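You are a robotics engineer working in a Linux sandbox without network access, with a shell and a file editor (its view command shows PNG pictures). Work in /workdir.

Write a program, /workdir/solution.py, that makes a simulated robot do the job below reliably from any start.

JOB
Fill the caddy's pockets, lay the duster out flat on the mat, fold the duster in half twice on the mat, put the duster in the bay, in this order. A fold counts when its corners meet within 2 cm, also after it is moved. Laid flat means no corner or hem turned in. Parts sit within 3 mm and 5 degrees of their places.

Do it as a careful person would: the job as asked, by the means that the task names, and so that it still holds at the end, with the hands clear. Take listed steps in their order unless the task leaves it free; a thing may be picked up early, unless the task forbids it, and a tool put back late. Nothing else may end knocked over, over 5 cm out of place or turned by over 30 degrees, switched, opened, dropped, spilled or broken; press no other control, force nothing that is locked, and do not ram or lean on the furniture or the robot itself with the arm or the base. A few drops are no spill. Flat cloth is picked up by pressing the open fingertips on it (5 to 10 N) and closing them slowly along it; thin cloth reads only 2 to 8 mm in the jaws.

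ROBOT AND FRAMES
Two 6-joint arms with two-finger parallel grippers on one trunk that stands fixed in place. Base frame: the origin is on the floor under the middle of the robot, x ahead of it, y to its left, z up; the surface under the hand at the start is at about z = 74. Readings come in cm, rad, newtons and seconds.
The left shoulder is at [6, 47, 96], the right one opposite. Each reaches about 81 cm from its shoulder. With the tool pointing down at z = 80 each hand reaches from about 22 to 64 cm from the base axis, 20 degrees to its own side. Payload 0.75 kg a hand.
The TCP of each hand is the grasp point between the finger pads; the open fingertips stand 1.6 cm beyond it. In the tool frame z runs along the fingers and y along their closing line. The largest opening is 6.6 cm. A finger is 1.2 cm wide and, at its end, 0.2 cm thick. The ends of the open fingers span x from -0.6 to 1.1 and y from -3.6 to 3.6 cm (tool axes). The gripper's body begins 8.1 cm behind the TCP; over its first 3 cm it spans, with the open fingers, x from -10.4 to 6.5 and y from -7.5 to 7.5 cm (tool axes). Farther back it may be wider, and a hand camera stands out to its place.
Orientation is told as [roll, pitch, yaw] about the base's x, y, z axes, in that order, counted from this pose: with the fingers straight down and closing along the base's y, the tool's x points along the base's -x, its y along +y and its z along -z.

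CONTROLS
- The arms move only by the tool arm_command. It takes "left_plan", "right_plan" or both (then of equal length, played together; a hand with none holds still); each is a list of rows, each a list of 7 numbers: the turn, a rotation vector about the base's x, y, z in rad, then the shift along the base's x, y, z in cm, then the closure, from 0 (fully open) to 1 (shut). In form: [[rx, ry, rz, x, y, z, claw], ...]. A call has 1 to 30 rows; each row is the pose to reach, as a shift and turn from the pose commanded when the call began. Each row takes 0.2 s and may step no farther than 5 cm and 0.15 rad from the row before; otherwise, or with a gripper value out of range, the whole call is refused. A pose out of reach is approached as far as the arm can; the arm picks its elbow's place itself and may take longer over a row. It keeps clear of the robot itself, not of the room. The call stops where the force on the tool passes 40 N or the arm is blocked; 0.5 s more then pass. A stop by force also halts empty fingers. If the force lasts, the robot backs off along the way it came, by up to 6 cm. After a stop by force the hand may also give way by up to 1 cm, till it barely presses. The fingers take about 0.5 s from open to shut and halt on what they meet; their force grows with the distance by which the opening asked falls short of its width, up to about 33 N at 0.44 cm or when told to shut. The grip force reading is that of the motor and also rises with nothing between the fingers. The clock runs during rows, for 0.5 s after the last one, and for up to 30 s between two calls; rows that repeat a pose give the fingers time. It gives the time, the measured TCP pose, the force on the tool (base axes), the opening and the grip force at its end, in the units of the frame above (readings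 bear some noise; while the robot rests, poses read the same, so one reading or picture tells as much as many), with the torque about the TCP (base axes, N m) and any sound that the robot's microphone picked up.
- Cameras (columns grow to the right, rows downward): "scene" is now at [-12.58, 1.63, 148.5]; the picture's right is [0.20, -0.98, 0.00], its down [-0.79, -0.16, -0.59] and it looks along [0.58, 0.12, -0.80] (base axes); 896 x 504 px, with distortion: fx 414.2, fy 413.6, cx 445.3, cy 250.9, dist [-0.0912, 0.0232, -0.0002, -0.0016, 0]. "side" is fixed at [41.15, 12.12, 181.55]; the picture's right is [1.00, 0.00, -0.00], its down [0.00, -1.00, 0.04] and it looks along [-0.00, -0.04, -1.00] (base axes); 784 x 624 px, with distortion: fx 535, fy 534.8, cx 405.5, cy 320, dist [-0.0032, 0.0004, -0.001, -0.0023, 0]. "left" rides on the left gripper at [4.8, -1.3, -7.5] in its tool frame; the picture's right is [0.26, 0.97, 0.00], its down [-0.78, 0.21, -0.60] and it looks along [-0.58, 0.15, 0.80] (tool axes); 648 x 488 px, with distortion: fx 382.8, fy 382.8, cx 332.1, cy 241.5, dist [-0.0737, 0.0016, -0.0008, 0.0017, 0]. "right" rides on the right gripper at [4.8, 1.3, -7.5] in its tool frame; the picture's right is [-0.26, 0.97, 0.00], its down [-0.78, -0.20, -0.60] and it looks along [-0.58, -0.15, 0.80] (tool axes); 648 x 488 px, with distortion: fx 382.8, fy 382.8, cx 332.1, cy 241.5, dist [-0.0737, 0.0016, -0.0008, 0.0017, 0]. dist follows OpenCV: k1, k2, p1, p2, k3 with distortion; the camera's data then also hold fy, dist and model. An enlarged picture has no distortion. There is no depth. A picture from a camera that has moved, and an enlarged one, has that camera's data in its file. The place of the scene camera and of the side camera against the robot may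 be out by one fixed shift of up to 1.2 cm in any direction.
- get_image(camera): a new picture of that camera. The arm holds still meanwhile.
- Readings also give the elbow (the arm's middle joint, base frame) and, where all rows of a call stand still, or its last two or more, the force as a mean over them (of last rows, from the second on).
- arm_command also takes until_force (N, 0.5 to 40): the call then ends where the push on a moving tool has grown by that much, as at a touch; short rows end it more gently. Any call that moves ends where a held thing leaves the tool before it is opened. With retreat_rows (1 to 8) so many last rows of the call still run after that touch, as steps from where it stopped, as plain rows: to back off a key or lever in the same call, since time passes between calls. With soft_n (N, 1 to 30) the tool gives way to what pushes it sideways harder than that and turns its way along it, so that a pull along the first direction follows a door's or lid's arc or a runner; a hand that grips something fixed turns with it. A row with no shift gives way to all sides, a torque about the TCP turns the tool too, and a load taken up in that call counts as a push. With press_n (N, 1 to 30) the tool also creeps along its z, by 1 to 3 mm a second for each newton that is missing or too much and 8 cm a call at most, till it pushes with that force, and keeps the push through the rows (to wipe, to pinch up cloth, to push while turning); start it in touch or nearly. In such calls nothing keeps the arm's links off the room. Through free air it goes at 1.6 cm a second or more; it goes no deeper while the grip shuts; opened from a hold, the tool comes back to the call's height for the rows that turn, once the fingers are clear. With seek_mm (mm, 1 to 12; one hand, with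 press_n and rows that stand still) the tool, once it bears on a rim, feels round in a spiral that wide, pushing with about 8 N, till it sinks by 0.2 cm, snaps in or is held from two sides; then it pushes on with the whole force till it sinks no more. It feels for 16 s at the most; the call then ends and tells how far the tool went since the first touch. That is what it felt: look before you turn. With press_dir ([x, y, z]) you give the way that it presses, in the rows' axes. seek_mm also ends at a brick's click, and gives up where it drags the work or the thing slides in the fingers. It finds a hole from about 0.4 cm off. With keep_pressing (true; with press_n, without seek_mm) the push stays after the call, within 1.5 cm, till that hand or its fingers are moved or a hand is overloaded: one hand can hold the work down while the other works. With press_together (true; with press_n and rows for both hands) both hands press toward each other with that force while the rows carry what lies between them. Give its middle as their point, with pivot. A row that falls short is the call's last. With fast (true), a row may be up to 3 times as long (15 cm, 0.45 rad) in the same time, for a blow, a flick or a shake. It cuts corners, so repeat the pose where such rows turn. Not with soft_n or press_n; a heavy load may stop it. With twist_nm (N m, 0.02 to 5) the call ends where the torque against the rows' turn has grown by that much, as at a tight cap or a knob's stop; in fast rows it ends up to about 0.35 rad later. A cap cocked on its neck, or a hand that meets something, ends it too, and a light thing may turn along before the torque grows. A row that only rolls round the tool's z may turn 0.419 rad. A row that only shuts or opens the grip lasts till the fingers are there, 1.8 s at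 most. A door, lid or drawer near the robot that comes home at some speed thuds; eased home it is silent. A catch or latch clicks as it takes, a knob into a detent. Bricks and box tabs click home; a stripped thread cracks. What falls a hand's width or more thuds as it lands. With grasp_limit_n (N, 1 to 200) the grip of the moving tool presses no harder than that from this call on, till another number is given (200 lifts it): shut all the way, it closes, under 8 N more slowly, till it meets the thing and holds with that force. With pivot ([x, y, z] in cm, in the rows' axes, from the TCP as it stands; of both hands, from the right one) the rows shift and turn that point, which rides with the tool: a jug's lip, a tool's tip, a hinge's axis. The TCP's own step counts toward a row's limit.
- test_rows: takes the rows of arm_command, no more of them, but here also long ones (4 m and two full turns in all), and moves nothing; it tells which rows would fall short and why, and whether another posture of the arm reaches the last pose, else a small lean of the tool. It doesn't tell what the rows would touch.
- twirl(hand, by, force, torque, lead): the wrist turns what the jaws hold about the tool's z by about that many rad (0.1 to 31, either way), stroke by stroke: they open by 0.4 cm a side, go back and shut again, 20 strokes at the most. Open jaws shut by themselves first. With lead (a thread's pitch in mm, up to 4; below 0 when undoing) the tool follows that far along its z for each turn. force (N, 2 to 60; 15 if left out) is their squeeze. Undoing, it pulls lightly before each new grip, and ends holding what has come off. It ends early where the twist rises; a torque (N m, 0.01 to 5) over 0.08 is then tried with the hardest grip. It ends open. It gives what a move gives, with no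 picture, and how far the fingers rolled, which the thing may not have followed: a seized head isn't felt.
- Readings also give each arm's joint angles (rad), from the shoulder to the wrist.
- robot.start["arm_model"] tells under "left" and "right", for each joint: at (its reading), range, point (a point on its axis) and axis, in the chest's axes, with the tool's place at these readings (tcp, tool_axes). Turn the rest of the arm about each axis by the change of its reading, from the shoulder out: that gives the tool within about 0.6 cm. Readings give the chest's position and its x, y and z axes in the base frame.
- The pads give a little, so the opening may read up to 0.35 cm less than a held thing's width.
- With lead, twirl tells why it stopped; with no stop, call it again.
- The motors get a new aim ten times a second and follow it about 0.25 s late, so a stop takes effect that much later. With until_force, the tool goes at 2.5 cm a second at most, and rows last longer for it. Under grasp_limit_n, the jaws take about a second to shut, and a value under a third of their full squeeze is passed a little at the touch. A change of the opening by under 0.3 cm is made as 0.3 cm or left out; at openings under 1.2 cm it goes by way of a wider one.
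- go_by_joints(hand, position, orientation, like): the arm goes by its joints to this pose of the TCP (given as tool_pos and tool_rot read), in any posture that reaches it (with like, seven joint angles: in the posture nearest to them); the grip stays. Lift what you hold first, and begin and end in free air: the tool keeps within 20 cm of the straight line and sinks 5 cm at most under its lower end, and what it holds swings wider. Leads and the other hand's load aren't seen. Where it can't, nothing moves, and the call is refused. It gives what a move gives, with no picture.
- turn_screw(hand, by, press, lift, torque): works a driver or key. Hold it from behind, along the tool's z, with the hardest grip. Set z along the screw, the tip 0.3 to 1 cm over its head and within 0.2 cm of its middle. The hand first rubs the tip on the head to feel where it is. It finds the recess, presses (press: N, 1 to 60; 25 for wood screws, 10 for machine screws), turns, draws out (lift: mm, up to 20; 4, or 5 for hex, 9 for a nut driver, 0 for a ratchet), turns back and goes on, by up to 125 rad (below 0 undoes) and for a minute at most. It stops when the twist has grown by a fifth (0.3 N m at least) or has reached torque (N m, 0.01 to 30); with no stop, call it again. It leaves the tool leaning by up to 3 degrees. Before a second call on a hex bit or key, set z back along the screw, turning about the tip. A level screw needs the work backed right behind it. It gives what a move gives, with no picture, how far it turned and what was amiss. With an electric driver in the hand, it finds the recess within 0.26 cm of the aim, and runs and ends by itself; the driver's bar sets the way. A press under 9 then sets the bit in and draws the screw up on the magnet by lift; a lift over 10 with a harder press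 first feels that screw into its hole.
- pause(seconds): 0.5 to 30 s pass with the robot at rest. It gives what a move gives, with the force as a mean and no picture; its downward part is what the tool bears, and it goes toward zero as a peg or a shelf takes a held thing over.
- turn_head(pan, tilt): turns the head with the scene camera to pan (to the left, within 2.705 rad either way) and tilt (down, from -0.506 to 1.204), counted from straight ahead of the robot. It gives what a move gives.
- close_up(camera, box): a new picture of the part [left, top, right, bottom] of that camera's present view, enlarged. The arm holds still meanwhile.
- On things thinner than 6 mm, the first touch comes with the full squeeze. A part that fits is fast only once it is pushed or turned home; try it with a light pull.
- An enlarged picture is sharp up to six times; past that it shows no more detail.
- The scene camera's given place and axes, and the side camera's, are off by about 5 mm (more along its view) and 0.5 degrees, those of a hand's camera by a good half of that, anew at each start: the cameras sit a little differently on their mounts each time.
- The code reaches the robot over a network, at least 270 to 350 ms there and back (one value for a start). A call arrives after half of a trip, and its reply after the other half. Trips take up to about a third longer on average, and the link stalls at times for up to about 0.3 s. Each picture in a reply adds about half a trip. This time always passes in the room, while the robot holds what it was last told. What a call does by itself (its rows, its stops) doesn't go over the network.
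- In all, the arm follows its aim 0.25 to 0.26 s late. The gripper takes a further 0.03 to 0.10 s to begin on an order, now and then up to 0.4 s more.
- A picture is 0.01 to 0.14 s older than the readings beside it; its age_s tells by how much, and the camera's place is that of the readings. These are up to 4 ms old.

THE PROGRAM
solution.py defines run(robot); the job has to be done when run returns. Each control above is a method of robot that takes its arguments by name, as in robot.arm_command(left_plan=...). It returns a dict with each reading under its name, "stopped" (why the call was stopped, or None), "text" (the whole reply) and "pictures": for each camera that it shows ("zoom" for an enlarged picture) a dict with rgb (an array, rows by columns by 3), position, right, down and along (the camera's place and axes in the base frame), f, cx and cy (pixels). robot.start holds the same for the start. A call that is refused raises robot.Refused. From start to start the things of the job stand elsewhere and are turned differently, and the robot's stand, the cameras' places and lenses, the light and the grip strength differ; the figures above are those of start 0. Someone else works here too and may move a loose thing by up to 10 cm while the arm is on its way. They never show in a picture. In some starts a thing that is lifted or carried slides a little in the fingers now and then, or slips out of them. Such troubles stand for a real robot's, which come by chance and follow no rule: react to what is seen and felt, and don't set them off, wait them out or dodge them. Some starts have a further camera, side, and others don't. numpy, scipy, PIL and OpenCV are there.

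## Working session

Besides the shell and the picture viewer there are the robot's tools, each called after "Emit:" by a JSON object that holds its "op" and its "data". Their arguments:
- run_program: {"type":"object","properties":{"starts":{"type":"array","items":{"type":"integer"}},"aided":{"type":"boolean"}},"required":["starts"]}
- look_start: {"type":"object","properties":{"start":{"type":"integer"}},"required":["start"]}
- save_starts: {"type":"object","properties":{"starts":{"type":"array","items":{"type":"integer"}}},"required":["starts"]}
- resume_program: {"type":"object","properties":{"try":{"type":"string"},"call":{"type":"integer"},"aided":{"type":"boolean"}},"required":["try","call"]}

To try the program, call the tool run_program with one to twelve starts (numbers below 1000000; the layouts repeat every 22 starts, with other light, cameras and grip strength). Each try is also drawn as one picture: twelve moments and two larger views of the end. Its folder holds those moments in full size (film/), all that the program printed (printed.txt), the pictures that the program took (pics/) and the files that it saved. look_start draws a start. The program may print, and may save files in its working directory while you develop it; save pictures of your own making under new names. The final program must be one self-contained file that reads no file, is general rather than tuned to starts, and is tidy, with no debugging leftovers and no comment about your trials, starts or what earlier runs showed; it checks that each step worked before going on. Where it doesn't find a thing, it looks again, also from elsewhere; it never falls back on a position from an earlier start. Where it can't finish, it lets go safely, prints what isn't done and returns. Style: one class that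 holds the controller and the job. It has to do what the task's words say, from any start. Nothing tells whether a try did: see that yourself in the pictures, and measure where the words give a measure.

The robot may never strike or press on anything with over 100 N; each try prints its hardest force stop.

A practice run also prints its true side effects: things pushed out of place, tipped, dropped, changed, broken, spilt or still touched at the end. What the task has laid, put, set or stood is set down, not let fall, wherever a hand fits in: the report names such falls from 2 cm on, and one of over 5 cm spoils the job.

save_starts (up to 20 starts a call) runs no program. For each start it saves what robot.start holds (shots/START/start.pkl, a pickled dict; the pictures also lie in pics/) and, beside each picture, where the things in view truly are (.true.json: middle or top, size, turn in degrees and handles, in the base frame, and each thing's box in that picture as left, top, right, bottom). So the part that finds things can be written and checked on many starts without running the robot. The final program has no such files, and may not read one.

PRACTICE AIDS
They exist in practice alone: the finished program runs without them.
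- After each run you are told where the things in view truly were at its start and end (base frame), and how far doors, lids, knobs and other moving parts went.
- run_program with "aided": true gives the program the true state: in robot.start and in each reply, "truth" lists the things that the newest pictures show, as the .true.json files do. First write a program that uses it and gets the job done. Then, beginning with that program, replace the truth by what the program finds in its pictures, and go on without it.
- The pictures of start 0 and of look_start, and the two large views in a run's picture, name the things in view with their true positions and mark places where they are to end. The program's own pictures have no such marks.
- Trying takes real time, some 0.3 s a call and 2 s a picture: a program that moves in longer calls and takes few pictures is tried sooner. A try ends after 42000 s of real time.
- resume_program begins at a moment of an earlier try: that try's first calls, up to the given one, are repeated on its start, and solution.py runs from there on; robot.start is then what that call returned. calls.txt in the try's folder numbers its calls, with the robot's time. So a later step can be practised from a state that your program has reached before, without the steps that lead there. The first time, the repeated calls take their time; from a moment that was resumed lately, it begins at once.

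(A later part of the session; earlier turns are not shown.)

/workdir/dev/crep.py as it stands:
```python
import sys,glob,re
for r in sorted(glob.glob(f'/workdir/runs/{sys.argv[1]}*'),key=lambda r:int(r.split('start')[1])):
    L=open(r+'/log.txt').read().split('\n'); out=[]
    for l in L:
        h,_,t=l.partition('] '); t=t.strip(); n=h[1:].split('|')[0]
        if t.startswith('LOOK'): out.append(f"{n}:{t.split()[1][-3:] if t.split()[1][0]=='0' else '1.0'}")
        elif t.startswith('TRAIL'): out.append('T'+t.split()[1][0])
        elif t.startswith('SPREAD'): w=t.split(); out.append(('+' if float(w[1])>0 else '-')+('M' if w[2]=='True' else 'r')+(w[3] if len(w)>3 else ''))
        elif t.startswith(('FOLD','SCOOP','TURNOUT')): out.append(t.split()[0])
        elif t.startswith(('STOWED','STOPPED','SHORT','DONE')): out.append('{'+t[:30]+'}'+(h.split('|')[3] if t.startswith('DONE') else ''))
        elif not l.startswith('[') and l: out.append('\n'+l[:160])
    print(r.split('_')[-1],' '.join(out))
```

Emit:
{"op": "run_program", "data": {"starts": [6,7,8,9,10,11,12,13,14,15,16,19], "aided": true}}

```text
start 6: the program ran to its end; ended at 898 s after 403 calls; force stops 1, the hardest at 40 N; side effects: none; picture: runs/048_start6/film.png
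truly, at the start (base frame, cm): lens cleaner bottle middle [55.9, -19.0, 78.8], turned -47.0 degrees; pocket line tester middle [63.9, -13.0, 77.4], turned 171.0 degrees; pocket torch middle [38.2, -18.5, 77.8], turned -133.0 degrees; fuse case middle [26.8, -19.7, 75.8], turned -63.0 degrees; spare lock relay middle [34.0, -12.8, 75.9], turned -172.0 degrees; spare push switch middle [54.7, -10.7, 75.8], turned -81.0 degrees; small screw pot middle [44.7, -15.7, 76.0], turned 146.0 degrees; duster middle [51.2, 34.7, 76.0], its own corners [[53.4, 42.4, 74.1], [51.2, 35.6, 74.1], [43.3, 24.2, 74.1], [58.2, 30.8, 74.1]], 24% lying open; mat top [44.6, 9.0, 74.0], turned -90.0 degrees; bay top [50.6, -37.5, 74.4], turned -90.0 degrees
truly, at the end (base frame, cm): lens cleaner bottle middle [55.9, -19.0, 78.8], turned -47.0 degrees; pocket line tester middle [63.9, -13.0, 77.4], turned 171.0 degrees; pocket torch middle [38.2, -18.5, 77.8], turned -133.0 degrees; fuse case middle [26.8, -19.7, 75.8], turned -63.0 degrees; spare lock relay middle [34.0, -12.8, 75.9], turned -172.0 degrees; spare push switch middle [55.5, -13.1, 75.8], turned -75.0 degrees; small screw pot middle [48.2, -16.7, 76.1], turned 138.0 degrees; duster middle [45.6, -4.4, 75.5], its own corners [[40.3, 2.4, 74.1], [38.6, -7.0, 74.1], [38.8, -8.5, 74.1], [45.0, -5.5, 74.1]], 28% lying open; mat top [44.6, 9.0, 74.0], turned -90.0 degrees; bay top [50.6, -37.5, 74.4], turned -90.0 degrees; service caddy middle [43.8, -37.5, 75.2], turned -90.0 degrees

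start 7: the program ran to its end; ended at 853 s after 372 calls; force stops 0; side effects: none; picture: runs/048_start7/film.png
truly, at the start (base frame, cm): lens cleaner bottle middle [59.5, -10.6, 78.8], turned -138.0 degrees; pocket line tester middle [46.4, -14.8, 77.4], turned -9.0 degrees; pocket torch middle [38.8, -22.0, 77.8], turned -135.0 degrees; fuse case middle [52.8, -12.8, 75.8], turned 86.0 degrees; spare lock relay middle [37.9, -13.3, 75.9], turned 66.0 degrees; spare push switch middle [64.7, -23.0, 75.8], turned -119.0 degrees; small screw pot middle [51.3, -21.6, 76.1], turned -89.0 degrees; duster middle [53.2, 27.9, 76.1], its own corners [[57.1, 35.8, 74.1], [55.0, 26.6, 74.1], [46.3, 16.5, 74.1], [56.5, 23.4, 74.1]], 22% lying open; mat top [49.6, 9.0, 74.0], turned -90.0 degrees; bay top [55.6, -37.5, 74.4], turned -90.0 degrees
truly, at the end (base frame, cm): lens cleaner bottle middle [66.3, -6.3, 75.6], turned -23.0 degrees; pocket line tester middle [46.4, -14.8, 77.4], turned -9.0 degrees; pocket torch middle [38.8, -22.0, 77.8], turned -135.0 degrees; fuse case middle [53.1, -14.8, 75.8], turned 79.0 degrees; spare lock relay middle [37.8, -13.4, 75.9], turned 66.0 degrees; spare push switch middle [64.7, -23.0, 75.8], turned -119.0 degrees; small screw pot middle [51.3, -21.6, 76.1], turned -89.0 degrees; duster middle [52.6, 10.8, 75.0], its own corners [[35.7, 8.8, 74.1], [46.8, 25.9, 74.3], [57.4, 14.1, 74.5], [53.5, -4.3, 75.2]], 51% lying open; mat top [49.6, 9.0, 74.0], turned -90.0 degrees; bay top [56.0, -37.3, 74.4], turned -90.0 degrees; service caddy middle [49.1, -37.3, 75.2], turned -90.0 degrees

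start 8: the program ran to its end; ended at 924 s after 395 calls; force stops 0; side effects: none; picture: runs/048_start8/film.png
truly, at the start (base frame, cm): lens cleaner bottle middle [50.0, -10.5, 78.8], turned 179.0 degrees; pocket line tester middle [63.9, -12.5, 77.4], turned -72.0 degrees; pocket torch middle [44.1, -19.7, 77.8], turned -94.0 degrees; fuse case middle [38.9, -22.4, 75.8], turned -79.0 degrees; spare lock relay middle [38.3, -14.9, 75.9], turned -90.0 degrees; spare push switch middle [57.1, -19.7, 75.8], turned -139.0 degrees; small screw pot middle [50.4, -20.1, 76.0], turned -29.0 degrees; duster middle [48.5, 27.8, 76.0], its own corners [[53.3, 33.2, 74.1], [48.1, 28.1, 74.1], [39.0, 18.5, 74.1], [52.0, 21.5, 74.3]], 21% lying open; mat top [44.6, 9.0, 74.0], turned -90.0 degrees; bay top [50.6, -37.5, 74.4], turned -90.0 degrees; service caddy middle [43.8, -37.5, 75.2], turned -90.0 degrees
truly, at the end (base frame, cm): lens cleaner bottle middle [62.2, -8.6, 75.6], turned 108.0 degrees; pocket line tester middle [63.9, -12.5, 77.4], turned -72.0 degrees; pocket torch middle [44.1, -19.7, 77.8], turned -94.0 degrees; fuse case middle [38.9, -22.4, 75.8], turned -79.0 degrees; spare lock relay middle [38.3, -14.9, 75.9], turned -90.0 degrees; spare push switch middle [57.1, -19.7, 75.8], turned -139.0 degrees; small screw pot middle [50.4, -20.1, 76.0], turned -29.0 degrees; duster middle [41.3, 4.7, 74.2], its own corners [[26.8, 19.3, 74.1], [33.2, -8.9, 74.2], [55.2, -10.5, 74.1], [56.2, 18.6, 74.1]], 92% lying open; mat top [44.6, 9.0, 74.0], turned -90.0 degrees; bay top [50.6, -37.5, 74.4], turned -90.0 degrees; service caddy middle [43.8, -37.5, 75.2], turned -90.0 degrees

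start 9: the program ran to its end; ended at 869 s after 365 calls; force stops 0; side effects: none; picture: runs/048_start9/film.png
truly, at the start (base frame, cm): lens cleaner bottle middle [56.5, -36.7, 78.8], turned 165.0 degrees; pocket line tester middle [27.2, -33.4, 77.4], turned 69.0 degrees; pocket torch middle [35.5, -31.1, 77.8], turned 45.0 degrees; fuse case middle [42.3, -34.2, 75.8], turned 6.0 degrees; spare lock relay middle [41.6, -25.8, 75.9], turned 62.0 degrees; spare push switch middle [48.1, -28.5, 75.8], turned -164.0 degrees; small screw pot middle [50.2, -36.2, 76.0], turned -158.0 degrees; duster middle [39.4, 13.9, 75.5], its own corners [[44.1, 20.2, 74.1], [40.2, 14.9, 74.1], [29.0, 5.1, 74.1], [29.5, 14.5, 74.1]], 28% lying open; mat top [39.6, -6.0, 74.0], turned -90.0 degrees; bay top [45.6, -52.5, 74.4], turned -90.0 degrees; service caddy middle [38.8, -52.5, 75.2], turned -90.0 degrees; leaflet middle [74.3, -35.7, 87.3], turned -87.0 degrees
truly, at the end (base frame, cm): lens cleaner bottle middle [56.5, -36.7, 78.8], turned 165.0 degrees; pocket line tester middle [27.2, -33.4, 77.4], turned 69.0 degrees; pocket torch middle [35.5, -31.1, 77.8], turned 45.0 degrees; fuse case middle [42.3, -34.2, 75.8], turned 6.0 degrees; spare lock relay middle [41.6, -25.8, 75.9], turned 62.0 degrees; spare push switch middle [48.1, -28.5, 75.8], turned -164.0 degrees; small screw pot middle [50.2, -36.2, 76.0], turned -158.0 degrees; duster middle [39.9, -2.1, 74.4], its own corners [[32.2, 9.7, 74.1], [25.3, -15.7, 74.5], [49.0, -16.2, 74.1], [55.2, 11.4, 74.1]], 88% lying open; mat top [39.6, -6.0, 74.0], turned -90.0 degrees; bay top [45.6, -52.5, 74.4], turned -90.0 degrees; service caddy middle [38.8, -52.5, 75.2], turned -90.0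 degrees

start 10: the program ran to its end; ended at 941 s after 385 calls; force stops 2, the hardest at 42 N; side effects: none; picture: runs/048_start10/film.png
truly, at the start (base frame, cm): lens cleaner bottle middle [61.5, -38.7, 78.8], turned 29.0 degrees; pocket line tester middle [45.7, -34.6, 77.4], turned -109.0 degrees; pocket torch middle [37.1, -32.2, 77.8], turned -14.0 degrees; fuse case middle [31.1, -37.2, 75.8], turned 63.0 degrees; spare lock relay middle [45.7, -40.9, 75.9], turned -56.0 degrees; spare push switch middle [55.4, -42.5, 75.8], turned -163.0 degrees; small screw pot middle [39.2, -42.2, 76.0], turned -98.0 degrees; duster middle [38.5, 9.7, 75.9], its own corners [[43.8, 17.6, 74.1], [40.8, 9.6, 74.1], [26.8, 6.2, 74.1], [40.3, 2.4, 75.1]], 24% lying open; mat top [44.6, -11.0, 74.0], turned -90.0 degrees; bay top [50.6, -57.5, 74.4], turned -90.0 degrees; service caddy middle [43.8, -57.5, 75.2], turned -90.0 degrees
truly, at the end (base frame, cm): lens cleaner bottle middle [61.5, -38.7, 78.8], turned 29.0 degrees; pocket line tester middle [46.0, -34.4, 77.4], turned -113.0 degrees; pocket torch middle [37.1, -32.2, 77.8], turned -14.0 degrees; fuse case middle [31.1, -37.2, 75.8], turned 63.0 degrees; spare lock relay middle [45.7, -40.9, 75.9], turned -56.0 degrees; spare push switch middle [55.4, -42.5, 75.8], turned -163.0 degrees; small screw pot middle [39.2, -42.2, 76.0], turned -98.0 degrees; duster middle [39.8, -6.5, 74.4], its own corners [[28.9, -24.5, 74.1], [50.4, -12.2, 75.0], [46.2, 12.5, 74.1], [40.4, 0.4, 74.9]], 75% lying open; mat top [44.6, -11.0, 74.0], turned -90.0 degrees; bay top [50.6, -57.5, 74.4], turned -90.0 degrees; service caddy middle [43.8, -57.5, 75.2], turned -90.0 degrees

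start 11: the program ran to its end; ended at 874 s after 385 calls; force stops 0; side effects: none; picture: runs/048_start11/film.png
truly, at the start (base frame, cm): lens cleaner bottle middle [52.9, -33.0, 78.8], turned -82.0 degrees; pocket line tester middle [62.5, -37.3, 77.4], turned 138.0 degrees; pocket torch middle [45.5, -42.7, 77.8], turned -114.0 degrees; fuse case middle [38.9, -41.5, 75.8], turned -76.0 degrees; spare lock relay middle [36.7, -32.0, 75.9], turned -160.0 degrees; spare push switch middle [51.2, -42.2, 75.8], turned -40.0 degrees; small screw pot middle [28.0, -35.2, 76.0], turned -100.0 degrees; duster middle [40.7, 12.4, 75.7], its own corners [[41.3, 20.7, 74.1], [41.4, 12.7, 74.1], [39.2, -1.1, 74.1], [45.5, 12.8, 78.3]], 23% lying open; mat top [44.6, -11.0, 74.0], turned -90.0 degrees; bay top [50.6, -57.5, 74.4], turned -90.0 degrees; service caddy middle [43.8, -57.5, 75.2], turned -90.0 degrees
truly, at the end (base frame, cm): lens cleaner bottle middle [52.9, -33.0, 78.8], turned -82.0 degrees; pocket line tester middle [62.5, -37.3, 77.4], turned 138.0 degrees; pocket torch middle [45.5, -42.7, 77.8], turned -114.0 degrees; fuse case middle [38.9, -41.5, 75.8], turned -76.0 degrees; spare lock relay middle [36.7, -32.0, 75.9], turned -160.0 degrees; spare push switch middle [51.2, -42.2, 75.8], turned -40.0 degrees; small screw pot middle [28.0, -35.2, 76.0], turned -100.0 degrees; duster middle [38.4, -6.2, 74.2], its own corners [[50.7, 10.3, 74.4], [52.2, -17.2, 74.1], [25.4, -21.5, 74.1], [24.3, 3.0, 74.1]], 93% lying open; mat top [44.6, -11.0, 74.0], turned -90.0 degrees; bay top [50.6, -57.5, 74.4], turned -90.0 degrees; service caddy middle [43.8, -57.5, 75.2], turned -90.0 degrees

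start 12: the program ran to its end; ended at 909 s after 384 calls; force stops 0; side effects: none; picture: runs/048_start12/film.png
truly, at the start (base frame, cm): lens cleaner bottle middle [30.0, -17.7, 78.8], turned 174.0 degrees; pocket line tester middle [49.3, -16.9, 77.4], turned 47.0 degrees; pocket torch middle [58.8, -18.7, 77.8], turned -39.0 degrees; fuse case middle [30.2, -11.8, 75.8], turned -26.0 degrees; spare lock relay middle [38.2, -14.1, 75.9], turned 53.0 degrees; spare push switch middle [33.9, -23.2, 75.8], turned -62.0 degrees; small screw pot middle [42.3, -21.2, 76.0], turned -55.0 degrees; duster middle [49.3, 30.1, 75.7], its own corners [[49.4, 39.1, 74.1], [49.1, 31.1, 74.1], [46.9, 16.3, 74.1], [53.1, 29.9, 78.3]], 23% lying open; mat top [44.6, 9.0, 74.0], turned -90.0 degrees; bay top [50.6, -37.5, 74.4], turned -90.0 degrees; service caddy middle [43.8, -37.5, 75.2], turned -90.0 degrees
truly, at the end (base frame, cm): lens cleaner bottle middle [30.0, -17.7, 78.8], turned 174.0 degrees; pocket line tester middle [49.3, -16.9, 77.4], turned 47.0 degrees; pocket torch middle [58.8, -18.7, 77.8], turned -39.0 degrees; fuse case middle [32.0, -13.8, 75.8], turned -57.0 degrees; spare lock relay middle [38.2, -14.1, 75.9], turned 53.0 degrees; spare push switch middle [33.9, -23.2, 75.8], turned -62.0 degrees; small screw pot middle [42.3, -21.2, 76.0], turned -55.0 degrees; duster middle [40.3, 7.3, 74.2], its own corners [[55.2, 21.6, 74.2], [54.4, -6.2, 74.1], [25.7, -7.0, 74.1], [27.5, 20.4, 74.1]], 98% lying open; mat top [44.6, 9.0, 74.0], turned -90.0 degrees; bay top [50.6, -37.5, 74.4], turned -90.0 degrees; service caddy middle [43.8, -37.5, 75.2], turned -90.0 degrees

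start 13: the program ran to its end; ended at 861 s after 363 calls; force stops 0; side effects: none; picture: runs/048_start13/film.png
truly, at the start (base frame, cm): lens cleaner bottle middle [37.5, -38.2, 78.8], turned -21.0 degrees; pocket line tester middle [43.2, -41.3, 77.4], turned -94.0 degrees; pocket torch middle [62.9, -43.1, 77.8], turned -32.0 degrees; fuse case middle [31.1, -31.7, 75.8], turned 34.0 degrees; spare lock relay middle [45.8, -33.5, 75.9], turned 110.0 degrees; spare push switch middle [60.8, -34.4, 75.8], turned -40.0 degrees; small screw pot middle [27.8, -39.3, 76.0], turned -7.0 degrees; duster middle [50.4, 15.9, 75.9], its own corners [[53.9, 23.5, 74.1], [53.9, 15.9, 74.1], [42.9, 4.3, 74.1], [55.6, 15.5, 74.6]], 24% lying open; mat top [44.6, -11.0, 74.0], turned -90.0 degrees; bay top [50.6, -57.5, 74.4], turned -90.0 degrees; service caddy middle [43.8, -57.5, 75.2], turned -90.0 degrees
truly, at the end (base frame, cm): lens cleaner bottle middle [37.5, -38.2, 78.8], turned -21.0 degrees; pocket line tester middle [43.2, -41.3, 77.4], turned -94.0 degrees; pocket torch middle [62.9, -43.1, 77.8], turned -32.0 degrees; fuse case middle [31.1, -31.7, 75.8], turned 34.0 degrees; spare lock relay middle [45.8, -33.5, 75.9], turned 110.0 degrees; spare push switch middle [60.8, -34.4, 75.8], turned -40.0 degrees; small screw pot middle [27.8, -39.3, 76.0], turned -7.0 degrees; duster middle [44.2, -8.7, 74.3], its own corners [[29.3, -22.5, 74.1], [31.1, 6.1, 75.0], [58.5, 5.2, 74.1], [57.9, -23.7, 75.1]], 96% lying open; mat top [44.6, -11.0, 74.0], turned -90.0 degrees; bay top [50.6, -57.5, 74.4], turned -90.0 degrees; service caddy middle [43.8, -57.5, 75.2], turned -90.0 degrees

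start 14: the program ran to its end; ended at 888 s after 388 calls; force stops 1, the hardest at 40 N; side effects: none; picture: runs/048_start14/film.png
truly, at the start (base frame, cm): lens cleaner bottle middle [22.9, -17.9, 78.8], turned 139.0 degrees; pocket line tester middle [35.0, -18.8, 77.4], turned 17.0 degrees; pocket torch middle [52.2, -17.6, 77.8], turned 60.0 degrees; fuse case middle [26.5, -24.2, 75.8], turned 11.0 degrees; spare lock relay middle [56.8, -26.5, 75.9], turned 84.0 degrees; spare push switch middle [44.8, -15.5, 75.8], turned -152.0 degrees; small screw pot middle [35.6, -26.9, 76.1], turned -70.0 degrees; duster middle [43.9, 25.0, 75.7], its own corners [[46.9, 32.7, 74.1], [45.3, 23.6, 74.1], [36.9, 13.8, 74.1], [46.8, 16.6, 75.0]], 20% lying open; mat top [39.6, 4.0, 74.0], turned -90.0 degrees; bay top [45.6, -42.5, 74.4], turned -90.0 degrees; service caddy middle [38.8, -42.5, 75.2], turned -90.0 degrees; leaflet middle [71.9, -21.0, 87.3], turned -97.0 degrees
truly, at the end (base frame, cm): lens cleaner bottle middle [22.9, -17.9, 78.8], turned 139.0 degrees; pocket line tester middle [35.0, -18.4, 77.4], turned 16.0 degrees; pocket torch middle [60.8, -15.1, 75.3], turned -99.0 degrees; fuse case middle [26.5, -24.2, 75.8], turned 11.0 degrees; spare lock relay middle [56.8, -26.5, 75.9], turned 84.0 degrees; spare push switch middle [42.6, -17.2, 75.2], turned -68.0 degrees; small screw pot middle [35.6, -26.9, 76.1], turned -70.0 degrees; duster middle [46.9, 1.7, 74.9], its own corners [[51.5, -12.3, 74.2], [50.6, 11.5, 74.1], [40.2, 11.7, 74.1], [52.1, -9.5, 74.3]], 42% lying open; mat top [39.6, 4.0, 74.0], turned -90.0 degrees; bay top [45.6, -42.5, 74.4], turned -90.0 degrees; service caddy middle [38.8, -42.5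, 75.2], turned -90.0 degrees

start 15: the program ran to its end; ended at 846 s after 351 calls; force stops 1, the hardest at 47 N; side effects: none; picture: runs/048_start15/film.png
truly, at the start (base frame, cm): lens cleaner bottle middle [55.0, -20.8, 78.8], turned -138.0 degrees; pocket line tester middle [56.4, -13.2, 77.4], turned 142.0 degrees; pocket torch middle [46.7, -13.9, 77.8], turned 29.0 degrees; fuse case middle [29.2, -11.9, 75.8], turned 87.0 degrees; spare lock relay middle [38.7, -11.1, 75.9], turned 4.0 degrees; spare push switch middle [26.9, -19.3, 75.8], turned 97.0 degrees; small screw pot middle [39.8, -20.1, 76.1], turned -78.0 degrees; duster middle [48.0, 26.2, 75.6], its own corners [[52.1, 34.2, 74.1], [48.4, 26.8, 74.1], [36.9, 17.6, 74.1], [53.7, 22.4, 74.1]], 25% lying open; mat top [44.6, 9.0, 74.0], turned -90.0 degrees; bay top [50.6, -37.5, 74.4], turned -90.0 degrees; service caddy middle [43.8, -37.5, 75.2], turned -90.0 degrees; leaflet middle [80.1, -20.6, 87.3], turned -89.0 degrees
truly, at the end (base frame, cm): lens cleaner bottle middle [55.0, -20.8, 78.8], turned -138.0 degrees; pocket line tester middle [60.8, -13.3, 77.4], turned 142.0 degrees; pocket torch middle [46.7, -13.9, 77.8], turned 29.0 degrees; fuse case middle [29.2, -13.6, 75.8], turned 88.0 degrees; spare lock relay middle [38.5, -11.0, 75.9], turned 6.0 degrees; spare push switch middle [26.9, -19.3, 75.8], turned 97.0 degrees; small screw pot middle [39.8, -20.1, 76.1], turned -78.0 degrees; duster middle [38.9, 9.1, 74.3], its own corners [[26.5, -4.2, 74.8], [28.0, 23.7, 74.1], [51.5, 24.2, 74.1], [52.3, -4.1, 75.4]], 87% lying open; mat top [44.6, 9.0, 74.0], turned -90.0 degrees; bay top [50.6, -37.5, 74.4], turned -90.0 degrees; service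 caddy middle [43.8, -37.5, 75.2], turned -90.0 degrees

start 16: the program ran to its end; ended at 905 s after 390 calls; force stops 0; side effects: none; picture: runs/048_start16/film.png
truly, at the start (base frame, cm): lens cleaner bottle middle [29.9, -28.0, 78.8], turned -121.0 degrees; pocket line tester middle [24.9, -36.0, 77.4], turned 55.0 degrees; pocket torch middle [54.7, -33.1, 77.8], turned -50.0 degrees; fuse case middle [22.1, -28.8, 75.8], turned 62.0 degrees; spare lock relay middle [42.2, -36.0, 75.9], turned -58.0 degrees; spare push switch middle [48.0, -27.8, 75.8], turned 69.0 degrees; small screw pot middle [41.6, -26.9, 76.1], turned -113.0 degrees; duster middle [43.1, 17.9, 75.9], its own corners [[47.3, 25.4, 74.1], [42.8, 18.2, 74.1], [32.7, 9.8, 74.1], [48.9, 13.4, 74.1]], 24% lying open; mat top [39.6, -6.0, 74.0], turned -90.0 degrees; bay top [45.6, -52.5, 74.4], turned -90.0 degrees; service caddy middle [38.8, -52.5, 75.2], turned -90.0 degrees
truly, at the end (base frame, cm): lens cleaner bottle middle [29.9, -28.0, 78.8], turned -121.0 degrees; pocket line tester middle [24.9, -36.0, 77.4], turned 55.0 degrees; pocket torch middle [54.7, -33.1, 77.8], turned -50.0 degrees; fuse case middle [22.1, -28.8, 75.8], turned 62.0 degrees; spare lock relay middle [42.2, -36.0, 75.9], turned -58.0 degrees; spare push switch middle [48.0, -27.8, 75.8], turned 69.0 degrees; small screw pot middle [41.9, -26.7, 76.1], turned -113.0 degrees; duster middle [42.0, -2.5, 74.2], its own corners [[56.3, -17.5, 74.1], [27.7, -15.8, 75.4], [28.6, 13.0, 74.5], [57.1, 11.2, 74.8]], 99% lying open; mat top [39.6, -6.0, 74.0], turned -90.0 degrees; bay top [45.6, -52.5, 74.4], turned -90.0 degrees; service caddy middle [38.8, -52.5, 75.2], turned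 -90.0 degrees

start 19: the program ran to its end; ended at 905 s after 369 calls; force stops 0; side effects: none; picture: runs/048_start19/film.png
truly, at the start (base frame, cm): lens cleaner bottle middle [48.2, -26.8, 78.8], turned -78.0 degrees; pocket line tester middle [58.1, -34.8, 77.4], turned -50.0 degrees; pocket torch middle [25.1, -37.3, 77.8], turned -61.0 degrees; fuse case middle [26.7, -26.5, 75.8], turned -90.0 degrees; spare lock relay middle [32.0, -32.7, 75.9], turned -41.0 degrees; spare push switch middle [25.8, -32.1, 75.8], turned -52.0 degrees; small screw pot middle [40.0, -33.8, 76.0], turned -48.0 degrees; duster middle [42.5, 11.9, 75.8], its own corners [[41.7, 21.5, 74.1], [45.6, 11.9, 74.1], [39.5, -1.9, 74.1], [49.7, 12.2, 74.1]], 27% lying open; mat top [39.6, -6.0, 74.0], turned -90.0 degrees; bay top [45.6, -52.5, 74.4], turned -90.0 degrees; service caddy middle [38.8, -52.5, 75.2], turned -90.0 degrees; leaflet middle [73.1, -24.1, 87.3], turned -88.0 degrees
truly, at the end (base frame, cm): lens cleaner bottle middle [53.6, -28.7, 75.6], turned -119.0 degrees; pocket line tester middle [58.4, -35.1, 77.4], turned -52.0 degrees; pocket torch middle [25.1, -37.3, 77.8], turned -61.0 degrees; fuse case middle [26.7, -26.5, 75.8], turned -90.0 degrees; spare lock relay middle [32.0, -32.7, 75.9], turned -41.0 degrees; spare push switch middle [25.8, -32.1, 75.8], turned -52.0 degrees; small screw pot middle [40.0, -33.8, 76.0], turned -48.0 degrees; duster middle [40.0, -4.4, 74.2], its own corners [[25.2, 10.0, 74.1], [29.1, -15.9, 74.9], [55.0, -19.2, 74.1], [54.4, 10.3, 74.1]], 97% lying open; mat top [39.6, -6.0, 74.0], turned -90.0 degrees; bay top [45.6, -52.5, 74.4], turned -90.0 degrees; service caddy middle [38.8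, -52.5, 75.2], turned -90.0 degrees
```

```bash
cd /workdir; python3 dev/crep.py 048; grep -h "ERR\|FOLD\|aim" runs/048*/log.txt | cut -c1-170
```

```text
start6 3:.27 Tl 17:.40 -r0 34:.61 45:.61 -r0 61:.96 75:.92 86:.92 +MH 111:.98 -MJ 133:.91 -MG 155:.89 +MJ 180:.99 FOLD1 196:.48 FOLD2 205:.43 224:.28 229:.28 -r0 244:.49 {STOPPED stopped in row 3 (righ} +r0 273:.99 -MH 295:.98 -MJ 318:1.0 FOLD1 335:.49 FOLD2 345:.45 363:.27 367:.27 +r0 385:.29 +r0 {STOPPED stopped in row 2 (left} 403:.29
start7 3:.25 Tl 16:.46 +r0 33:.48 {STOPPED stopped in row 3 (left} {STOPPED stopped in row 9 (righ} 57:.48 -r0 79:.47 +r0 97:.48 Tl {STOPPED stopped in row 10 (lef} 112:.37 +r0 132:.52 -r0 159:.79 +MH 182:.97 -MJ 204:.92 +MG 230:.95 -r0 247:.10 Tr 260:.36 -r0 279:.49 +r0 305:.71 -r0 331:.98 +r0 {STOPPED stopped in row 3 (righ} 347:.53 {STOPPED stopped in row 10 (lef} +r0 372:.55
start8 3:.23 Tl 16:.37 +r0 36:.42 {STOPPED stopped in row 3 (righ} 60:.41 -r0 78:.71 +r0 95:.99 FOLD1 112:.48 FOLD2 121:.45 139:.25 144:.25 +r0 165:.69 -MK 186:.96 -MJ 208:.99 {STOPPED stopped in row 3 (righ} 220:.96 233:.95 +MG 267:.91 -r0 287:.93 -r0 302:.97 +MJ 327:.99 -r0 342:1.0 356:.95 +r0 374:.93 -r0 395:.91
start9 3:.30 Tl 17:.40 +r0 34:.51 {STOPPED stopped in row 9 (righ} -r0 59:.65 -r0 76:.99 -MJ 99:.98 112:.95 123:.94 +r0 139:1.0 FOLD1 155:.48 FOLD2 166:.44 185:.27 189:.27 -r0 211:.43 +r0 228:.98 239:.96 -r0 255:.99 FOLD1 272:.48 FOLD2 282:.46 302:.26 306:.26 {STOPPED stopped in row 9 (righ} -r0 325:.31 +r0 348:.51 -r0 365:.90
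start10 3:.23 Tl 22:.49 -r0 37:.80 -r0 52:.91 +r0 74:.89 -r0 89:1.0 -MK 112:1.0 FOLD1 130:.48 FOLD2 139:.45 158:.27 162:.27 {STOPPED stopped in row 3 (righ} {STOPPED stopped in row 2 (righ} +r0 189:.55 +r0 212:.86 -MH 235:.98 +r0 251:.98 -MK 273:.99 -MH 296:.91 -r0 313:.87 +r0 336:.94 -r0 351:.92 -r0 368:.81 {STOPPED stopped in row 10 (lef} -r0 385:.74
start11 3:.26 Tl 16:.26 -r0 33:.50 +r0 51:.99 -r0 66:.92 -r0 82:.94 -MG 104:1.0 -MG 125:.99 -MH 147:.99 -r0 177:.93 -MG 199:.96 -MG 220:.97 FOLD1 237:.48 FOLD2 246:.44 264:.27 268:.27 {STOPPED stopped in row 10 (rig} +r0 285:.28 {STOPPED stopped in row 10 (lef} +r0 309:.32 -r0 325:.74 +r0 343:.96 -MG 363:1.0 -MG 385:.93
start12 3:.27 Tl 16:.30 +r0 34:.40 {STOPPED stopped in row 10 (rig} -r0 58:.69 +r0 74:.97 -MG 94:.94 -MJ 119:1.0 -MG 139:.94 -r0 154:.94 +r0 172:.84 -MJ 195:.88 +MG 218:.89 -r0 234:.90 -r0 257:.94 +r0 274:1.0 -r0 290:1.0 -r0 315:.88 -r0 338:.96 -r0 354:.64 -r0 384:.99
start13 3:.24 Tl 17:.37 +r0 34:1.0 46:.97 -r0 62:.97 -MG 84:.98 98:.97 -MG 118:.99 FOLD1 134:.49 FOLD2 143:.45 161:.28 166:.28 {STOPPED stopped in row 9 (righ} {STOPPED stopped in row 10 (lef} +r0 190:.32 -r0 210:.42 +r0 232:.57 -r0 252:.51 +r0 269:.87 281:.85 -r0 297:.98 -MG 318:.93 -MG 341:.92 +MG 363:.97
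start14 3:.21 Tl 16:.32 {STOPPED stopped in row 9 (left} +r0 41:.81 53:.89 -MG 77:.88 +MK 101:1.0 FOLD1 117:.48 FOLD2 127:.43 146:.25 150:.25 {STOPPED stopped in row 9 (righ} -r0 {STOPPED stopped in row 15 (lef} 168:.35 +r0 191:.90 -MG 211:1.0 FOLD1 228:.48 FOLD2 237:.44 255:.24 259:.24 {STOPPED stopped in row 10 (rig} +r0 279:.40 +r0 304:.55 -r0 321:.99 +MK 345:1.0 FOLD1 361:.54 362:.54 {STOPPED stopped in row 10 (lef} +r0 388:.42
start15 3:.24 Tl 16:.35 -r0 35:.34 +r0 {STOPPED stopped in row 4 (left} 60:.47 {STOPPED stopped in row 3 (righ} -r0 {STOPPED stopped in row 6 (righ} {STOPPED stopped in row 20 (rig} 86:.74 98:.75 +MJ 122:.97 FOLD1 140:.48 FOLD2 149:.46 169:.28 173:.28 +r0 191:.31 +r0 210:.36 +r0 233:.55 -r0 250:.75 -MK 271:.92 -r0 286:.93 -r0 307:.87 320:.87 +r0 336:.89 -r0 351:.88
start16 3:.25 Tl 21:.32 +r0 48:.84 -MG 70:.99 FOLD1 87:.47 FOLD2 98:.45 116:.27 120:.27 {STOPPED stopped in row 9 (left} -r0 138:.25 Tl 152:.55 -r0 174:.52 +r0 196:.96 FOLD1 212:.47 FOLD2 221:.41 240:.25 244:.25 +r0 260:.31 -r0 279:.63 290:.60 +r0 307:1.0 FOLD1 329:.52 330:.52 +MG 351:.93 -r0 367:1.0 +MH 390:.99
start19 3:.26 Tl 16:.33 +r0 34:.41 {STOPPED stopped in row 10 (rig} -r0 53:.78 +r0 75:.85 -r0 98:.79 -r0 116:.98 +MH 142:.97 -MG 176:.82 -r0 195:.86 +r0 212:.94 -r0 227:.91 -MG 249:.98 -MK 269:.93 +r0 285:.91 -MH 306:.97 -r0 329:.95 +MK 352:.97 -r0 369:.99
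[112|p12|t287|r1291] FOLD1 v l
[112|p12|t287|r1291]   aim [ 0.32 -2.33] [0.09 2.23]
[119|p13|t310|r1398] ERR hang1 [-2.9  0.6 -0.9] [-1.7  0.3  0.2] top 18.4
[126|p15|t319|r1462] ERR held1 [-0.5  0.3  0. ] [-0.5  0.  -0.2] top 3.8
[130|p16|t329|r1488] ERR fold1 [-0.5  0.2  0. ] [-0.5  0.  -0.2] top 1.9
[130|p16|t329|r1488] FOLD2 c l
[139|p18|t352|r1590] ERR ridge [-0.3  0.2  0. ] [-0.4  0.  -0.1] top 3.7
[148|p21|t370|r1671] ERR hang2 max 3.7 top 20.0 | top [-2.5  2.6  0.6] | in-top [-1.9  2.1 -1.2] | in-bot [-1.1  1.6 -1.2]
[151|p22|t375|r1702] ERR swept max 2.1 top 11.9 | top [-1.5  1.   0.4] | in-top [-0.7  2.   0. ] | in-bot [-0.5  1.5  0. ]
[155|p23|t380|r1736] ERR held2 max 2.2 top 5.0 | top [-1.6  0.8  0.5] | in-top [-0.9  2.   0. ] | in-bot [-0.7  1.4  0. ]
[158|p24|t387|r1760] ERR fold2 max 2.1 top 2.6 | top [-1.5  0.5  0.4] | in-top [-1.   1.8 -0.1] | in-bot [-0.7  1.4 -0.1]
[220|p33|t501|r2506] FOLD1 v h
[220|p33|t501|r2506]   aim [ 0.25 -2.18] [-0.23  2.15]
[227|p34|t519|r2604] ERR hang1 [-5.58 -2.45 -0.4 ] [-2.1  -0.42 -0.3 ] top 17.9
[234|p36|t527|r2669] ERR held1 [-2.28 -2.42 -0.6 ] [-1.7  -0.51  0.  ] top 3.7
[237|p37|t536|r2696] ERR fold1 [-2.38 -2.32 -0.6 ] [-1.8  -0.51  0.  ] top 2.1
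[237|p37|t536|r2696] FOLD2 a h
[246|p39|t559|r2796] ERR ridge [-1.69 -1.51 -0.8 ] [-1.59 -1.31  0.  ] top 3.8
[255|p42|t585|r2915] ERR hang2 max 3.2 top 19.1 | top [0.28 2.   0.2 ] | in-top [-1.    0.49 -1.8 ] | in-bot [-0.1  0.1 -2.3]
[258|p43|t589|r2942] ERR swept max 4.2 top 12.9 | top [0.18 2.   0.3 ] | in-top [-0.73  4.09 -0.1 ] | in-bot [-0.02  3.   -0.1 ]
[261|p44|t593|r2970] ERR held2 max 3.6 top 5.4 | top [0.09 1.3  0.8 ] | in-top [-1.13  3.39 -0.2 ] | in-bot [-0.42  2.8   0.  ]
[264|p45|t599|r2997] ERR fold2 max 3.6 top 3.8 | top [0.09 1.3  0.8 ] | in-top [-1.13  3.39 -0.2 ] | in-bot [-0.32  2.8   0.  ]
[118|p20|t262|r1070] FOLD1 d n
[118|p20|t262|r1070]   aim [ 0.03 -2.31] [-0.29  2.31]
[125|p21|t280|r1153] ERR hang1 [-7.51  1.15  0.9 ] [-1.5  -0.01  0.5 ] top 18.6
[131|p23|t287|r1196] ERR held1 [-0.5 -0.2 -0.1] [-1.4  -0.31 -0.4 ] top 3.8
[134|p24|t296|r1220] ERR fold1 [-0.5 -0.2 -0.1] [-1.4  -0.41 -0.4 ] top 2.0
[134|p24|t296|r1220] FOLD2 b h
[143|p26|t318|r1306] ERR ridge [-0.2 -0.1 -0.1] [-1.3  -0.51 -0.4 ] top 3.7
[152|p29|t335|r1379] ERR hang2 max 4.7 top 21.1 | top [0.77 4.61 0.8 ] | in-top [ 0.38  3.7  -0.3 ] | in-bot [ 0.28  2.7  -0.4 ]
[155|p30|t339|r1407] ERR swept max 1.6 top 10.4 | top [0.29 1.3  0.3 ] | in-top [-0.21  1.6   0.3 ] | in-bot [-0.71  1.1   0.1 ]
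[158|p31|t343|r1435] ERR held2 max 1.6 top 5.6 | top [0.09 1.   0.3 ] | in-top [-0.31  1.5   0.3 ] | in-bot [-0.71  1.    0.1 ]
[161|p32|t349|r1457] ERR fold2 max 1.6 top 2.1 | top [0.09 1.   0.3 ] | in-top [-0.31  1.5   0.3 ] | in-bot [-0.71  1.    0.1 ]
[101|p17|t218|r996] FOLD1 d h
[101|p17|t218|r996]   aim [ 0.05 -2.35] [0.26 2.3 ]
[108|p18|t237|r1070] ERR hang1 [-0.5 -0.3  0.2] [-0.4  0.2  0.2] top 17.8
[114|p20|t244|r1115] ERR held1 [-0.8 -0.4 -0.2] [-1.2 -0.1  0. ] top 3.6
[117|p21|t253|r1139] ERR fold1 [-0.9 -0.4 -0.2] [-1.2 -0.1  0. ] top 1.9
[117|p21|t253|r1139] FOLD2 c h
[127|p23|t280|r1248] ERR ridge [-0.6 -0.4 -0.2] [-1. -0.  0.] top 3.7
[136|p26|t298|r1335] ERR hang2 max 2.9 top 20.2 | top [-0.   2.   0.9] | in-top [-0.3  1.1  0. ] | in-bot [ 0.1  1.  -1.8]
[139|p27|t303|r1363] ERR swept max 3.2 top 12.2 | top [-0.   3.2  0.1] | in-top [-0.5  2.6  0. ] | in-bot [0.1 1.8 0. ]
[143|p28|t308|r1392] ERR held2 max 3.2 top 4.7 | top [-0.   3.2  0.4] | in-top [-0.2  2.8  0.2] | in-bot [0.7 2.5 0.2]
[146|p29|t315|r1419] ERR fold2 max 3.0 top 2.8 | top [-0.   3.   0.4] | in-top [-0.3  2.6  0.2] | in-bot [0.6 2.4 0.2]
[211|p38|t470|r2272] FOLD1 v l
[211|p38|t470|r2272]   aim [-0.04 -2.27] [0.49 2.22]
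[218|p39|t494|r2400] ERR hang1 [-1.   1.5  0.2] [-2.7  2.4 -2.2] top 17.4
[225|p41|t502|r2472] ERR held1 [-1.1  1.   0. ] [-0.3  1.4 -0.2] top 3.3
[228|p42|t512|r2504] ERR fold1 [-1.1  1.2  0. ] [-0.8  1.3 -0.1] top 2.1
[228|p42|t512|r2504] FOLD2 a l
[237|p44|t536|r2608] ERR ridge [-1.3  0.9  0. ] [ 0.1  1.1 -0.3] top 3.7
[246|p47|t556|r2704] ERR hang2 max 19.4 top 18.9 | top [2.6 2.9 2. ] | in-top [ 5.9  1.1 -4.1] | in-bot [ -5.79 -13.6   -3.9 ]
[249|p48|t560|r2729] ERR swept max 20.2 top 9.9 | top [0.6 0.9 1.1] | in-top [2.9 4.1 0.3] | in-bot [ -5.49 -14.3    0.1 ]
[252|p49|t564|r2756] ERR held2 max 21.9 top 5.3 | top [-0.1 -0.   0.6] | in-top [-0.21  7.9   0.  ] | in-bot [ -6.59 -13.01   0.  ]
[255|p50|t572|r2783] ERR fold2 max 22.0 top 5.3 | top [-0.2 -1.1  0.4] | in-top [-0.31  8.7   0.  ] | in-bot [ -6.59 -12.41   0.  ]
[345|p61|t788|r3825] FOLD1 d h
[345|p61|t788|r3825]   aim [ 0.83 -2.14] [0.24 2.31]
[352|p62|t806|r3897] ERR hang1 [-1.9  2.1  4.2] [-1.7  2.1 -0.3] top 17.5
[358|p64|t813|r3935] ERR held1 [-2.   5.4  0. ] [-1.8  2.1 -0.1] top 3.6
[361|p65|t822|r3958] ERR fold1 [-2.2  5.4  0. ] [-1.8  2.1 -0.1] top 2.1
[122|p14|t286|r1394] FOLD1 v l
[122|p14|t286|r1394]   aim [ 0.33 -2.29] [0.34 2.4 ]
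[129|p15|t308|r1506] ERR hang1 [-0.51  1.19 -0.1 ] [-3.53  2.66 -0.5 ] top 17.8
[136|p17|t316|r1572] ERR held1 [-3.71  0.96  0.  ] [-0.83  2.69 -0.3 ] top 3.7
[140|p18|t325|r1598] ERR fold1 [-3.81  0.76  0.  ] [-1.13  2.59 -0.3 ] top 2.7
[140|p18|t325|r1598] FOLD2 c h
[149|p20|t351|r1728] ERR ridge [-3.9   0.26  0.  ] [-0.53  2.69 -0.4 ] top 3.5
[159|p23|t381|r1889] ERR hang2 max 6.5 top 19.1 | top [-2.95  4.37 -1.8 ] | in-top [-4.05  4.26 -2.8 ] | in-bot [-0.52  1.99  0.2 ]
[162|p24|t385|r1917] ERR swept max 7.1 top 13.0 | top [-3.06  5.97  0.1 ] | in-top [-3.77  6.06  0.  ] | in-bot [-1.    0.39  1.4 ]
[166|p25|t389|r1952] ERR held2 max 6.3 top 5.3 | top [-3.45  4.36 -0.1 ] | in-top [-3.85  4.96 -0.1 ] | in-bot [-1.3  -0.01  1.3 ]
[169|p26|t397|r1977] ERR fold2 max 6.3 top 2.8 | top [-3.45  4.16 -0.2 ] | in-top [-3.95  4.86 -0.3 ] | in-bot [-1.3  -0.01  1.1 ]
[70|p8|t169|r840] FOLD1 v l
[70|p8|t169|r840]   aim [ 0.05 -2.26] [0.18 2.36]
[77|p9|t188|r911] ERR hang1 [-0.7  -0.11 -0.3 ] [-0.2 -0.1 -0.3] top 17.4
[84|p11|t196|r971] ERR held1 [-0.29 -0.41 -0.2 ] [-0.99 -0.42  0.  ] top 3.6
[87|p12|t205|r994] ERR fold1 [-0.19 -0.3  -0.2 ] [-0.99 -0.32  0.  ] top 1.9
[87|p12|t205|r994] FOLD2 a l
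[98|p14|t242|r1184] ERR ridge [ 0.  -0.2 -0.2] [-0.89 -0.42 -0.1 ] top 3.9
[107|p17|t260|r1277] ERR hang2 max 12.6 top 20.5 | top [-7.1  10.27 -2.  ] | in-top [-5.44  7.4  -3.  ] | in-bot [-1.42  1.07 -1.7 ]
[110|p18|t264|r1309] ERR swept max 6.1 top 12.4 | top [-3.2   5.14  0.  ] | in-top [-3.52  1.23  0.3 ] | in-bot [-1.63  1.57  0.  ]
[113|p19|t268|r1339] ERR held2 max 4.3 top 3.8 | top [-3.05  2.84  1.2 ] | in-top [-3.62  0.83  0.3 ] | in-bot [-1.82  1.27  0.1 ]
[116|p20|t275|r1361] ERR fold2 max 4.4 top 2.5 | top [-3.15  2.74  1.3 ] | in-top [-3.62  0.83  0.3 ] | in-bot [-1.82  1.27  0.2 ]
[196|p26|t467|r2414] FOLD1 d h
[196|p26|t467|r2414]   aim [ 0.34 -2.25] [0.85 1.49]
[203|p27|t485|r2491] ERR hang1 [-0.05 -2.8  -2.4 ] [-0.38 -1.01 -0.1 ] top 17.7
[209|p29|t492|r2545] ERR held1 [ 1.52 -1.27 -0.4 ] [-1.97 -1.64  0.  ] top 3.6
[212|p30|t501|r2576] ERR fold1 [ 1.32 -1.27 -0.4 ] [-1.87 -1.54  0.1 ] top 2.6
[212|p30|t501|r2576] FOLD2 b h
[221|p32|t523|r2665] ERR ridge [ 1.52 -0.87 -0.4 ] [-1.77 -1.53  0.1 ] top 4.1
[230|p35|t545|r2771] ERR hang2 max 5.7 top 20.1 | top [-4.26  3.32 -1.7 ] | in-top [-1.25  2.58 -2.1 ] | in-bot [ 0.48  1.01 -1.9 ]
[233|p36|t550|r2799] ERR swept max 3.3 top 11.7 | top [1.95 2.64 0.2 ] | in-top [1.65 2.53 0.1 ] | in-bot [1.37 1.83 0.  ]
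[236|p37|t553|r2823] ERR held2 max 2.6 top 5.6 | top [1.06 2.22 0.7 ] | in-top [0.55 2.51 0.  ] | in-bot [0.57 1.71 0.  ]
[240|p38|t561|r2845] ERR fold2 max 2.5 top 3.8 | top [1.16 2.12 0.4 ] | in-top [0.65 2.41 0.  ] | in-bot [0.57 1.71 0.  ]
[307|p46|t720|r3569] FOLD1 v l
[307|p46|t720|r3569]   aim [ 0.46 -2.23] [0.62 2.24]
[319|p47|t758|r3766] ERR hang1 [0.24 2.91 4.1 ] [-3.6   5.23 -2.2 ] top 17.7
[326|p49|t767|r3818] ERR held1 [-6.18  3.98  0.  ] [-0.5   5.39 -0.1 ] top 3.2
[329|p50|t775|r3842] ERR fold1 [-5.98  4.09  0.  ] [ 0.2  5.4 -0.1] top 2.3
[180|p36|t383|r1876] FOLD1 d s
[180|p36|t383|r1876]   aim [ 0.22 -2.27] [0.49 2.25]
[187|p37|t402|r1971] ERR hang1 [-1.3 -0.2  0.2] [-0.7 -0.  -0.3] top 17.9
[193|p39|t409|r2024] ERR held1 [-1.7  0.2 -0.1] [-0.7 -0.1 -0.7] top 3.7
[196|p40|t417|r2043] ERR fold1 [-1.7  0.2 -0.1] [-0.8 -0.2 -0.8] top 1.9
[196|p40|t417|r2043] FOLD2 c l
[205|p42|t441|r2157] ERR ridge [-1.3  0.1 -0.2] [-0.6 -0.3 -0.9] top 3.8
[214|p45|t459|r2241] ERR hang2 max 2.7 top 19.9 | top [1.4 1.7 0.4] | in-top [-0.91  2.5  -0.5 ] | in-bot [0.4 0.4 0.2]
[217|p46|t463|r2269] ERR swept max 3.1 top 13.9 | top [1.8 0.8 0. ] | in-top [-1.11  2.    0.  ] | in-bot [0.3 0.3 0.1]
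[221|p47|t469|r2311] ERR held2 max 3.2 top 6.0 | top [1.4 1.1 0.2] | in-top [-1.71  1.9   0.  ] | in-bot [0.2 0.4 0.2]
[224|p48|t476|r2338] ERR fold2 max 3.1 top 2.4 | top [1.2 1.1 0.2] | in-top [-1.81  1.9   0.  ] | in-bot [0.1 0.3 0.2]
[318|p64|t678|r3326] FOLD1 v h
[318|p64|t678|r3326]   aim [-0.14 -2.24] [0.16 2.32]
[325|p65|t697|r3405] ERR hang1 [-1.1  0.8 -0.8] [-1.5 -0.4  0.2] top 17.7
[332|p67|t706|r3463] ERR held1 [-0.2  0.9 -0.2] [-0.7 -0.3 -0.1] top 3.8
[335|p68|t714|r3487] ERR fold1 [-0.3  0.8 -0.2] [-0.7 -0.3 -0.1] top 1.8
[335|p68|t714|r3487] FOLD2 a h
[345|p70|t755|r3696] ERR ridge [-0.3  0.8 -0.2] [-0.7 -0.2  0. ] top 3.6
[354|p73|t777|r3788] ERR hang2 max 2.6 top 18.4 | top [0.7 1.6 0.6] | in-top [-1.2  1.  -1. ] | in-bot [-0.8  0.5 -0.5]
[357|p74|t782|r3812] ERR swept max 2.5 top 13.4 | top [1.2 1.1 0. ] | in-top [-0.51  2.4   0.  ] | in-bot [-0.4  1.3  0. ]
[360|p75|t786|r3836] ERR held2 max 2.5 top 4.5 | top [0.5 1.  0.4] | in-top [-0.91  2.3   0.5 ] | in-bot [-0.6  1.2  0.1]
[363|p76|t794|r3856] ERR fold2 max 2.5 top 2.5 | top [0.4 0.8 0.5] | in-top [-0.91  2.3   0.6 ] | in-bot [-0.7  1.2  0.1]
[95|p6|t250|r1347] FOLD1 d h
[95|p6|t250|r1347]   aim [ 0.23 -2.3 ] [0.6  2.19]
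[102|p7|t268|r1439] ERR hang1 [-0.81  0.59 -0.3 ] [-1.21  1.19 -0.1 ] top 18.4
[108|p9|t275|r1491] ERR held1 [-0.91  0.79  0.  ] [-0.61  0.59 -0.2 ] top 3.6
[112|p10|t286|r1519] ERR fold1 [-0.91  0.79  0.  ] [-0.71  0.69 -0.2 ] top 2.0
[112|p10|t286|r1519] FOLD2 a h
[121|p12|t309|r1614] ERR ridge [-0.61  0.49  0.  ] [-0.3  0.3 -0.2] top 3.7
[130|p15|t333|r1721] ERR hang2 max 19.2 top 17.6 | top [-1.91  0.68 -0.2 ] | in-top [-1.04  2.99 -2.7 ] | in-bot [  1.19 -16.09  -2.6 ]
[133|p16|t337|r1745] ERR swept max 19.6 top 11.0 | top [-0.51  0.59 -0.7 ] | in-top [-1.47  5.68 -0.7 ] | in-bot [  1.36 -13.68  -0.6 ]
[136|p17|t341|r1767] ERR held2 max 20.4 top 5.9 | top [-0.31  0.9  -0.4 ] | in-top [-3.61  8.76 -3.  ] | in-bot [  0.83 -11.19  -3.  ]
[139|p18|t349|r1790] ERR fold2 max 20.2 top 4.3 | top [-0.21  0.8  -0.5 ] | in-top [-4.1   8.15 -2.5 ] | in-bot [  0.44 -11.5   -2.5 ]
[139|p18|t308|r1400] FOLD1 d h
[139|p18|t308|r1400]   aim [ 0.1  -2.43] [0.38 2.19]
[146|p19|t325|r1473] ERR hang1 [-0.7 -0.6 -0.2] [-0.9  0.2  0.2] top 17.8
[152|p21|t332|r1519] ERR held1 [-0.6 -0.1  0. ] [-1.3 -0.2 -0.6] top 3.9
[155|p22|t340|r1543] ERR fold1 [-0.6 -0.2  0. ] [-1.3 -0.2 -0.6] top 1.9
[155|p22|t340|r1543] FOLD2 b l
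[166|p24|t376|r1718] ERR ridge [-0.3 -0.1 -0.1] [-0.9 -0.2 -0.6] top 3.9
[175|p27|t399|r1833] ERR hang2 max 7.2 top 23.0 | top [3.02 6.19 0.6 ] | in-top [ 0.61  3.1  -0.7 ] | in-bot [-2.    1.41 -1.2 ]
[178|p28|t403|r1867] ERR swept max 2.2 top 11.5 | top [-0.29  2.2   0.  ] | in-top [-0.69  1.9   0.  ] | in-bot [0.1 1.1 0. ]
[181|p29|t406|r1898] ERR held2 max 2.1 top 6.1 | top [-0.69  2.    0.2 ] | in-top [-0.99  1.7   0.1 ] | in-bot [-0.1  1.   0.1]
[185|p30|t414|r1923] ERR fold2 max 2.1 top 2.6 | top [-0.79  1.9   0.2 ] | in-top [-1.09  1.7   0.1 ] | in-bot [-0.2  1.   0. ]
[255|p38|t590|r2903] FOLD1 v h
[255|p38|t590|r2903]   aim [-0.34 -2.29] [0.12 2.26]
[262|p39|t608|r2978] ERR hang1 [-0.3 -0.7 -0.3] [-1.  -0.7  0.1] top 17.5
[269|p41|t615|r3029] ERR held1 [-0.5 -0.5 -0.1] [-0.8 -0.8  0. ] top 3.6
[272|p42|t624|r3050] ERR fold1 [-0.4 -0.5 -0.1] [-0.8 -0.7  0. ] top 1.9
[272|p42|t624|r3050] FOLD2 c h
[282|p44|t654|r3175] ERR ridge [ 0.   0.  -0.2] [-0.6 -0.8 -0.2] top 3.6
[291|p47|t670|r3243] ERR hang2 max 8.9 top 21.0 | top [2.03 8.69 0.5 ] | in-top [ 0.93  8.5  -0.6 ] | in-bot [ 1.3  0.9 -0.1]
[294|p48|t675|r3273] ERR swept max 3.6 top 11.1 | top [0.31 3.6  0.1 ] | in-top [0.41 3.4  0.1 ] | in-bot [0.71 2.7  0.  ]
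[298|p49|t679|r3311] ERR held2 max 3.1 top 3.9 | top [-0.69  3.    0.3 ] | in-top [-0.49  2.8   0.  ] | in-bot [-0.09  2.3   0.  ]
[302|p50|t687|r3335] ERR fold2 max 3.0 top 2.3 | top [-0.69  2.9   0.3 ] | in-top [-0.49  2.8   0.  ] | in-bot [-0.09  2.2   0.  ]
```

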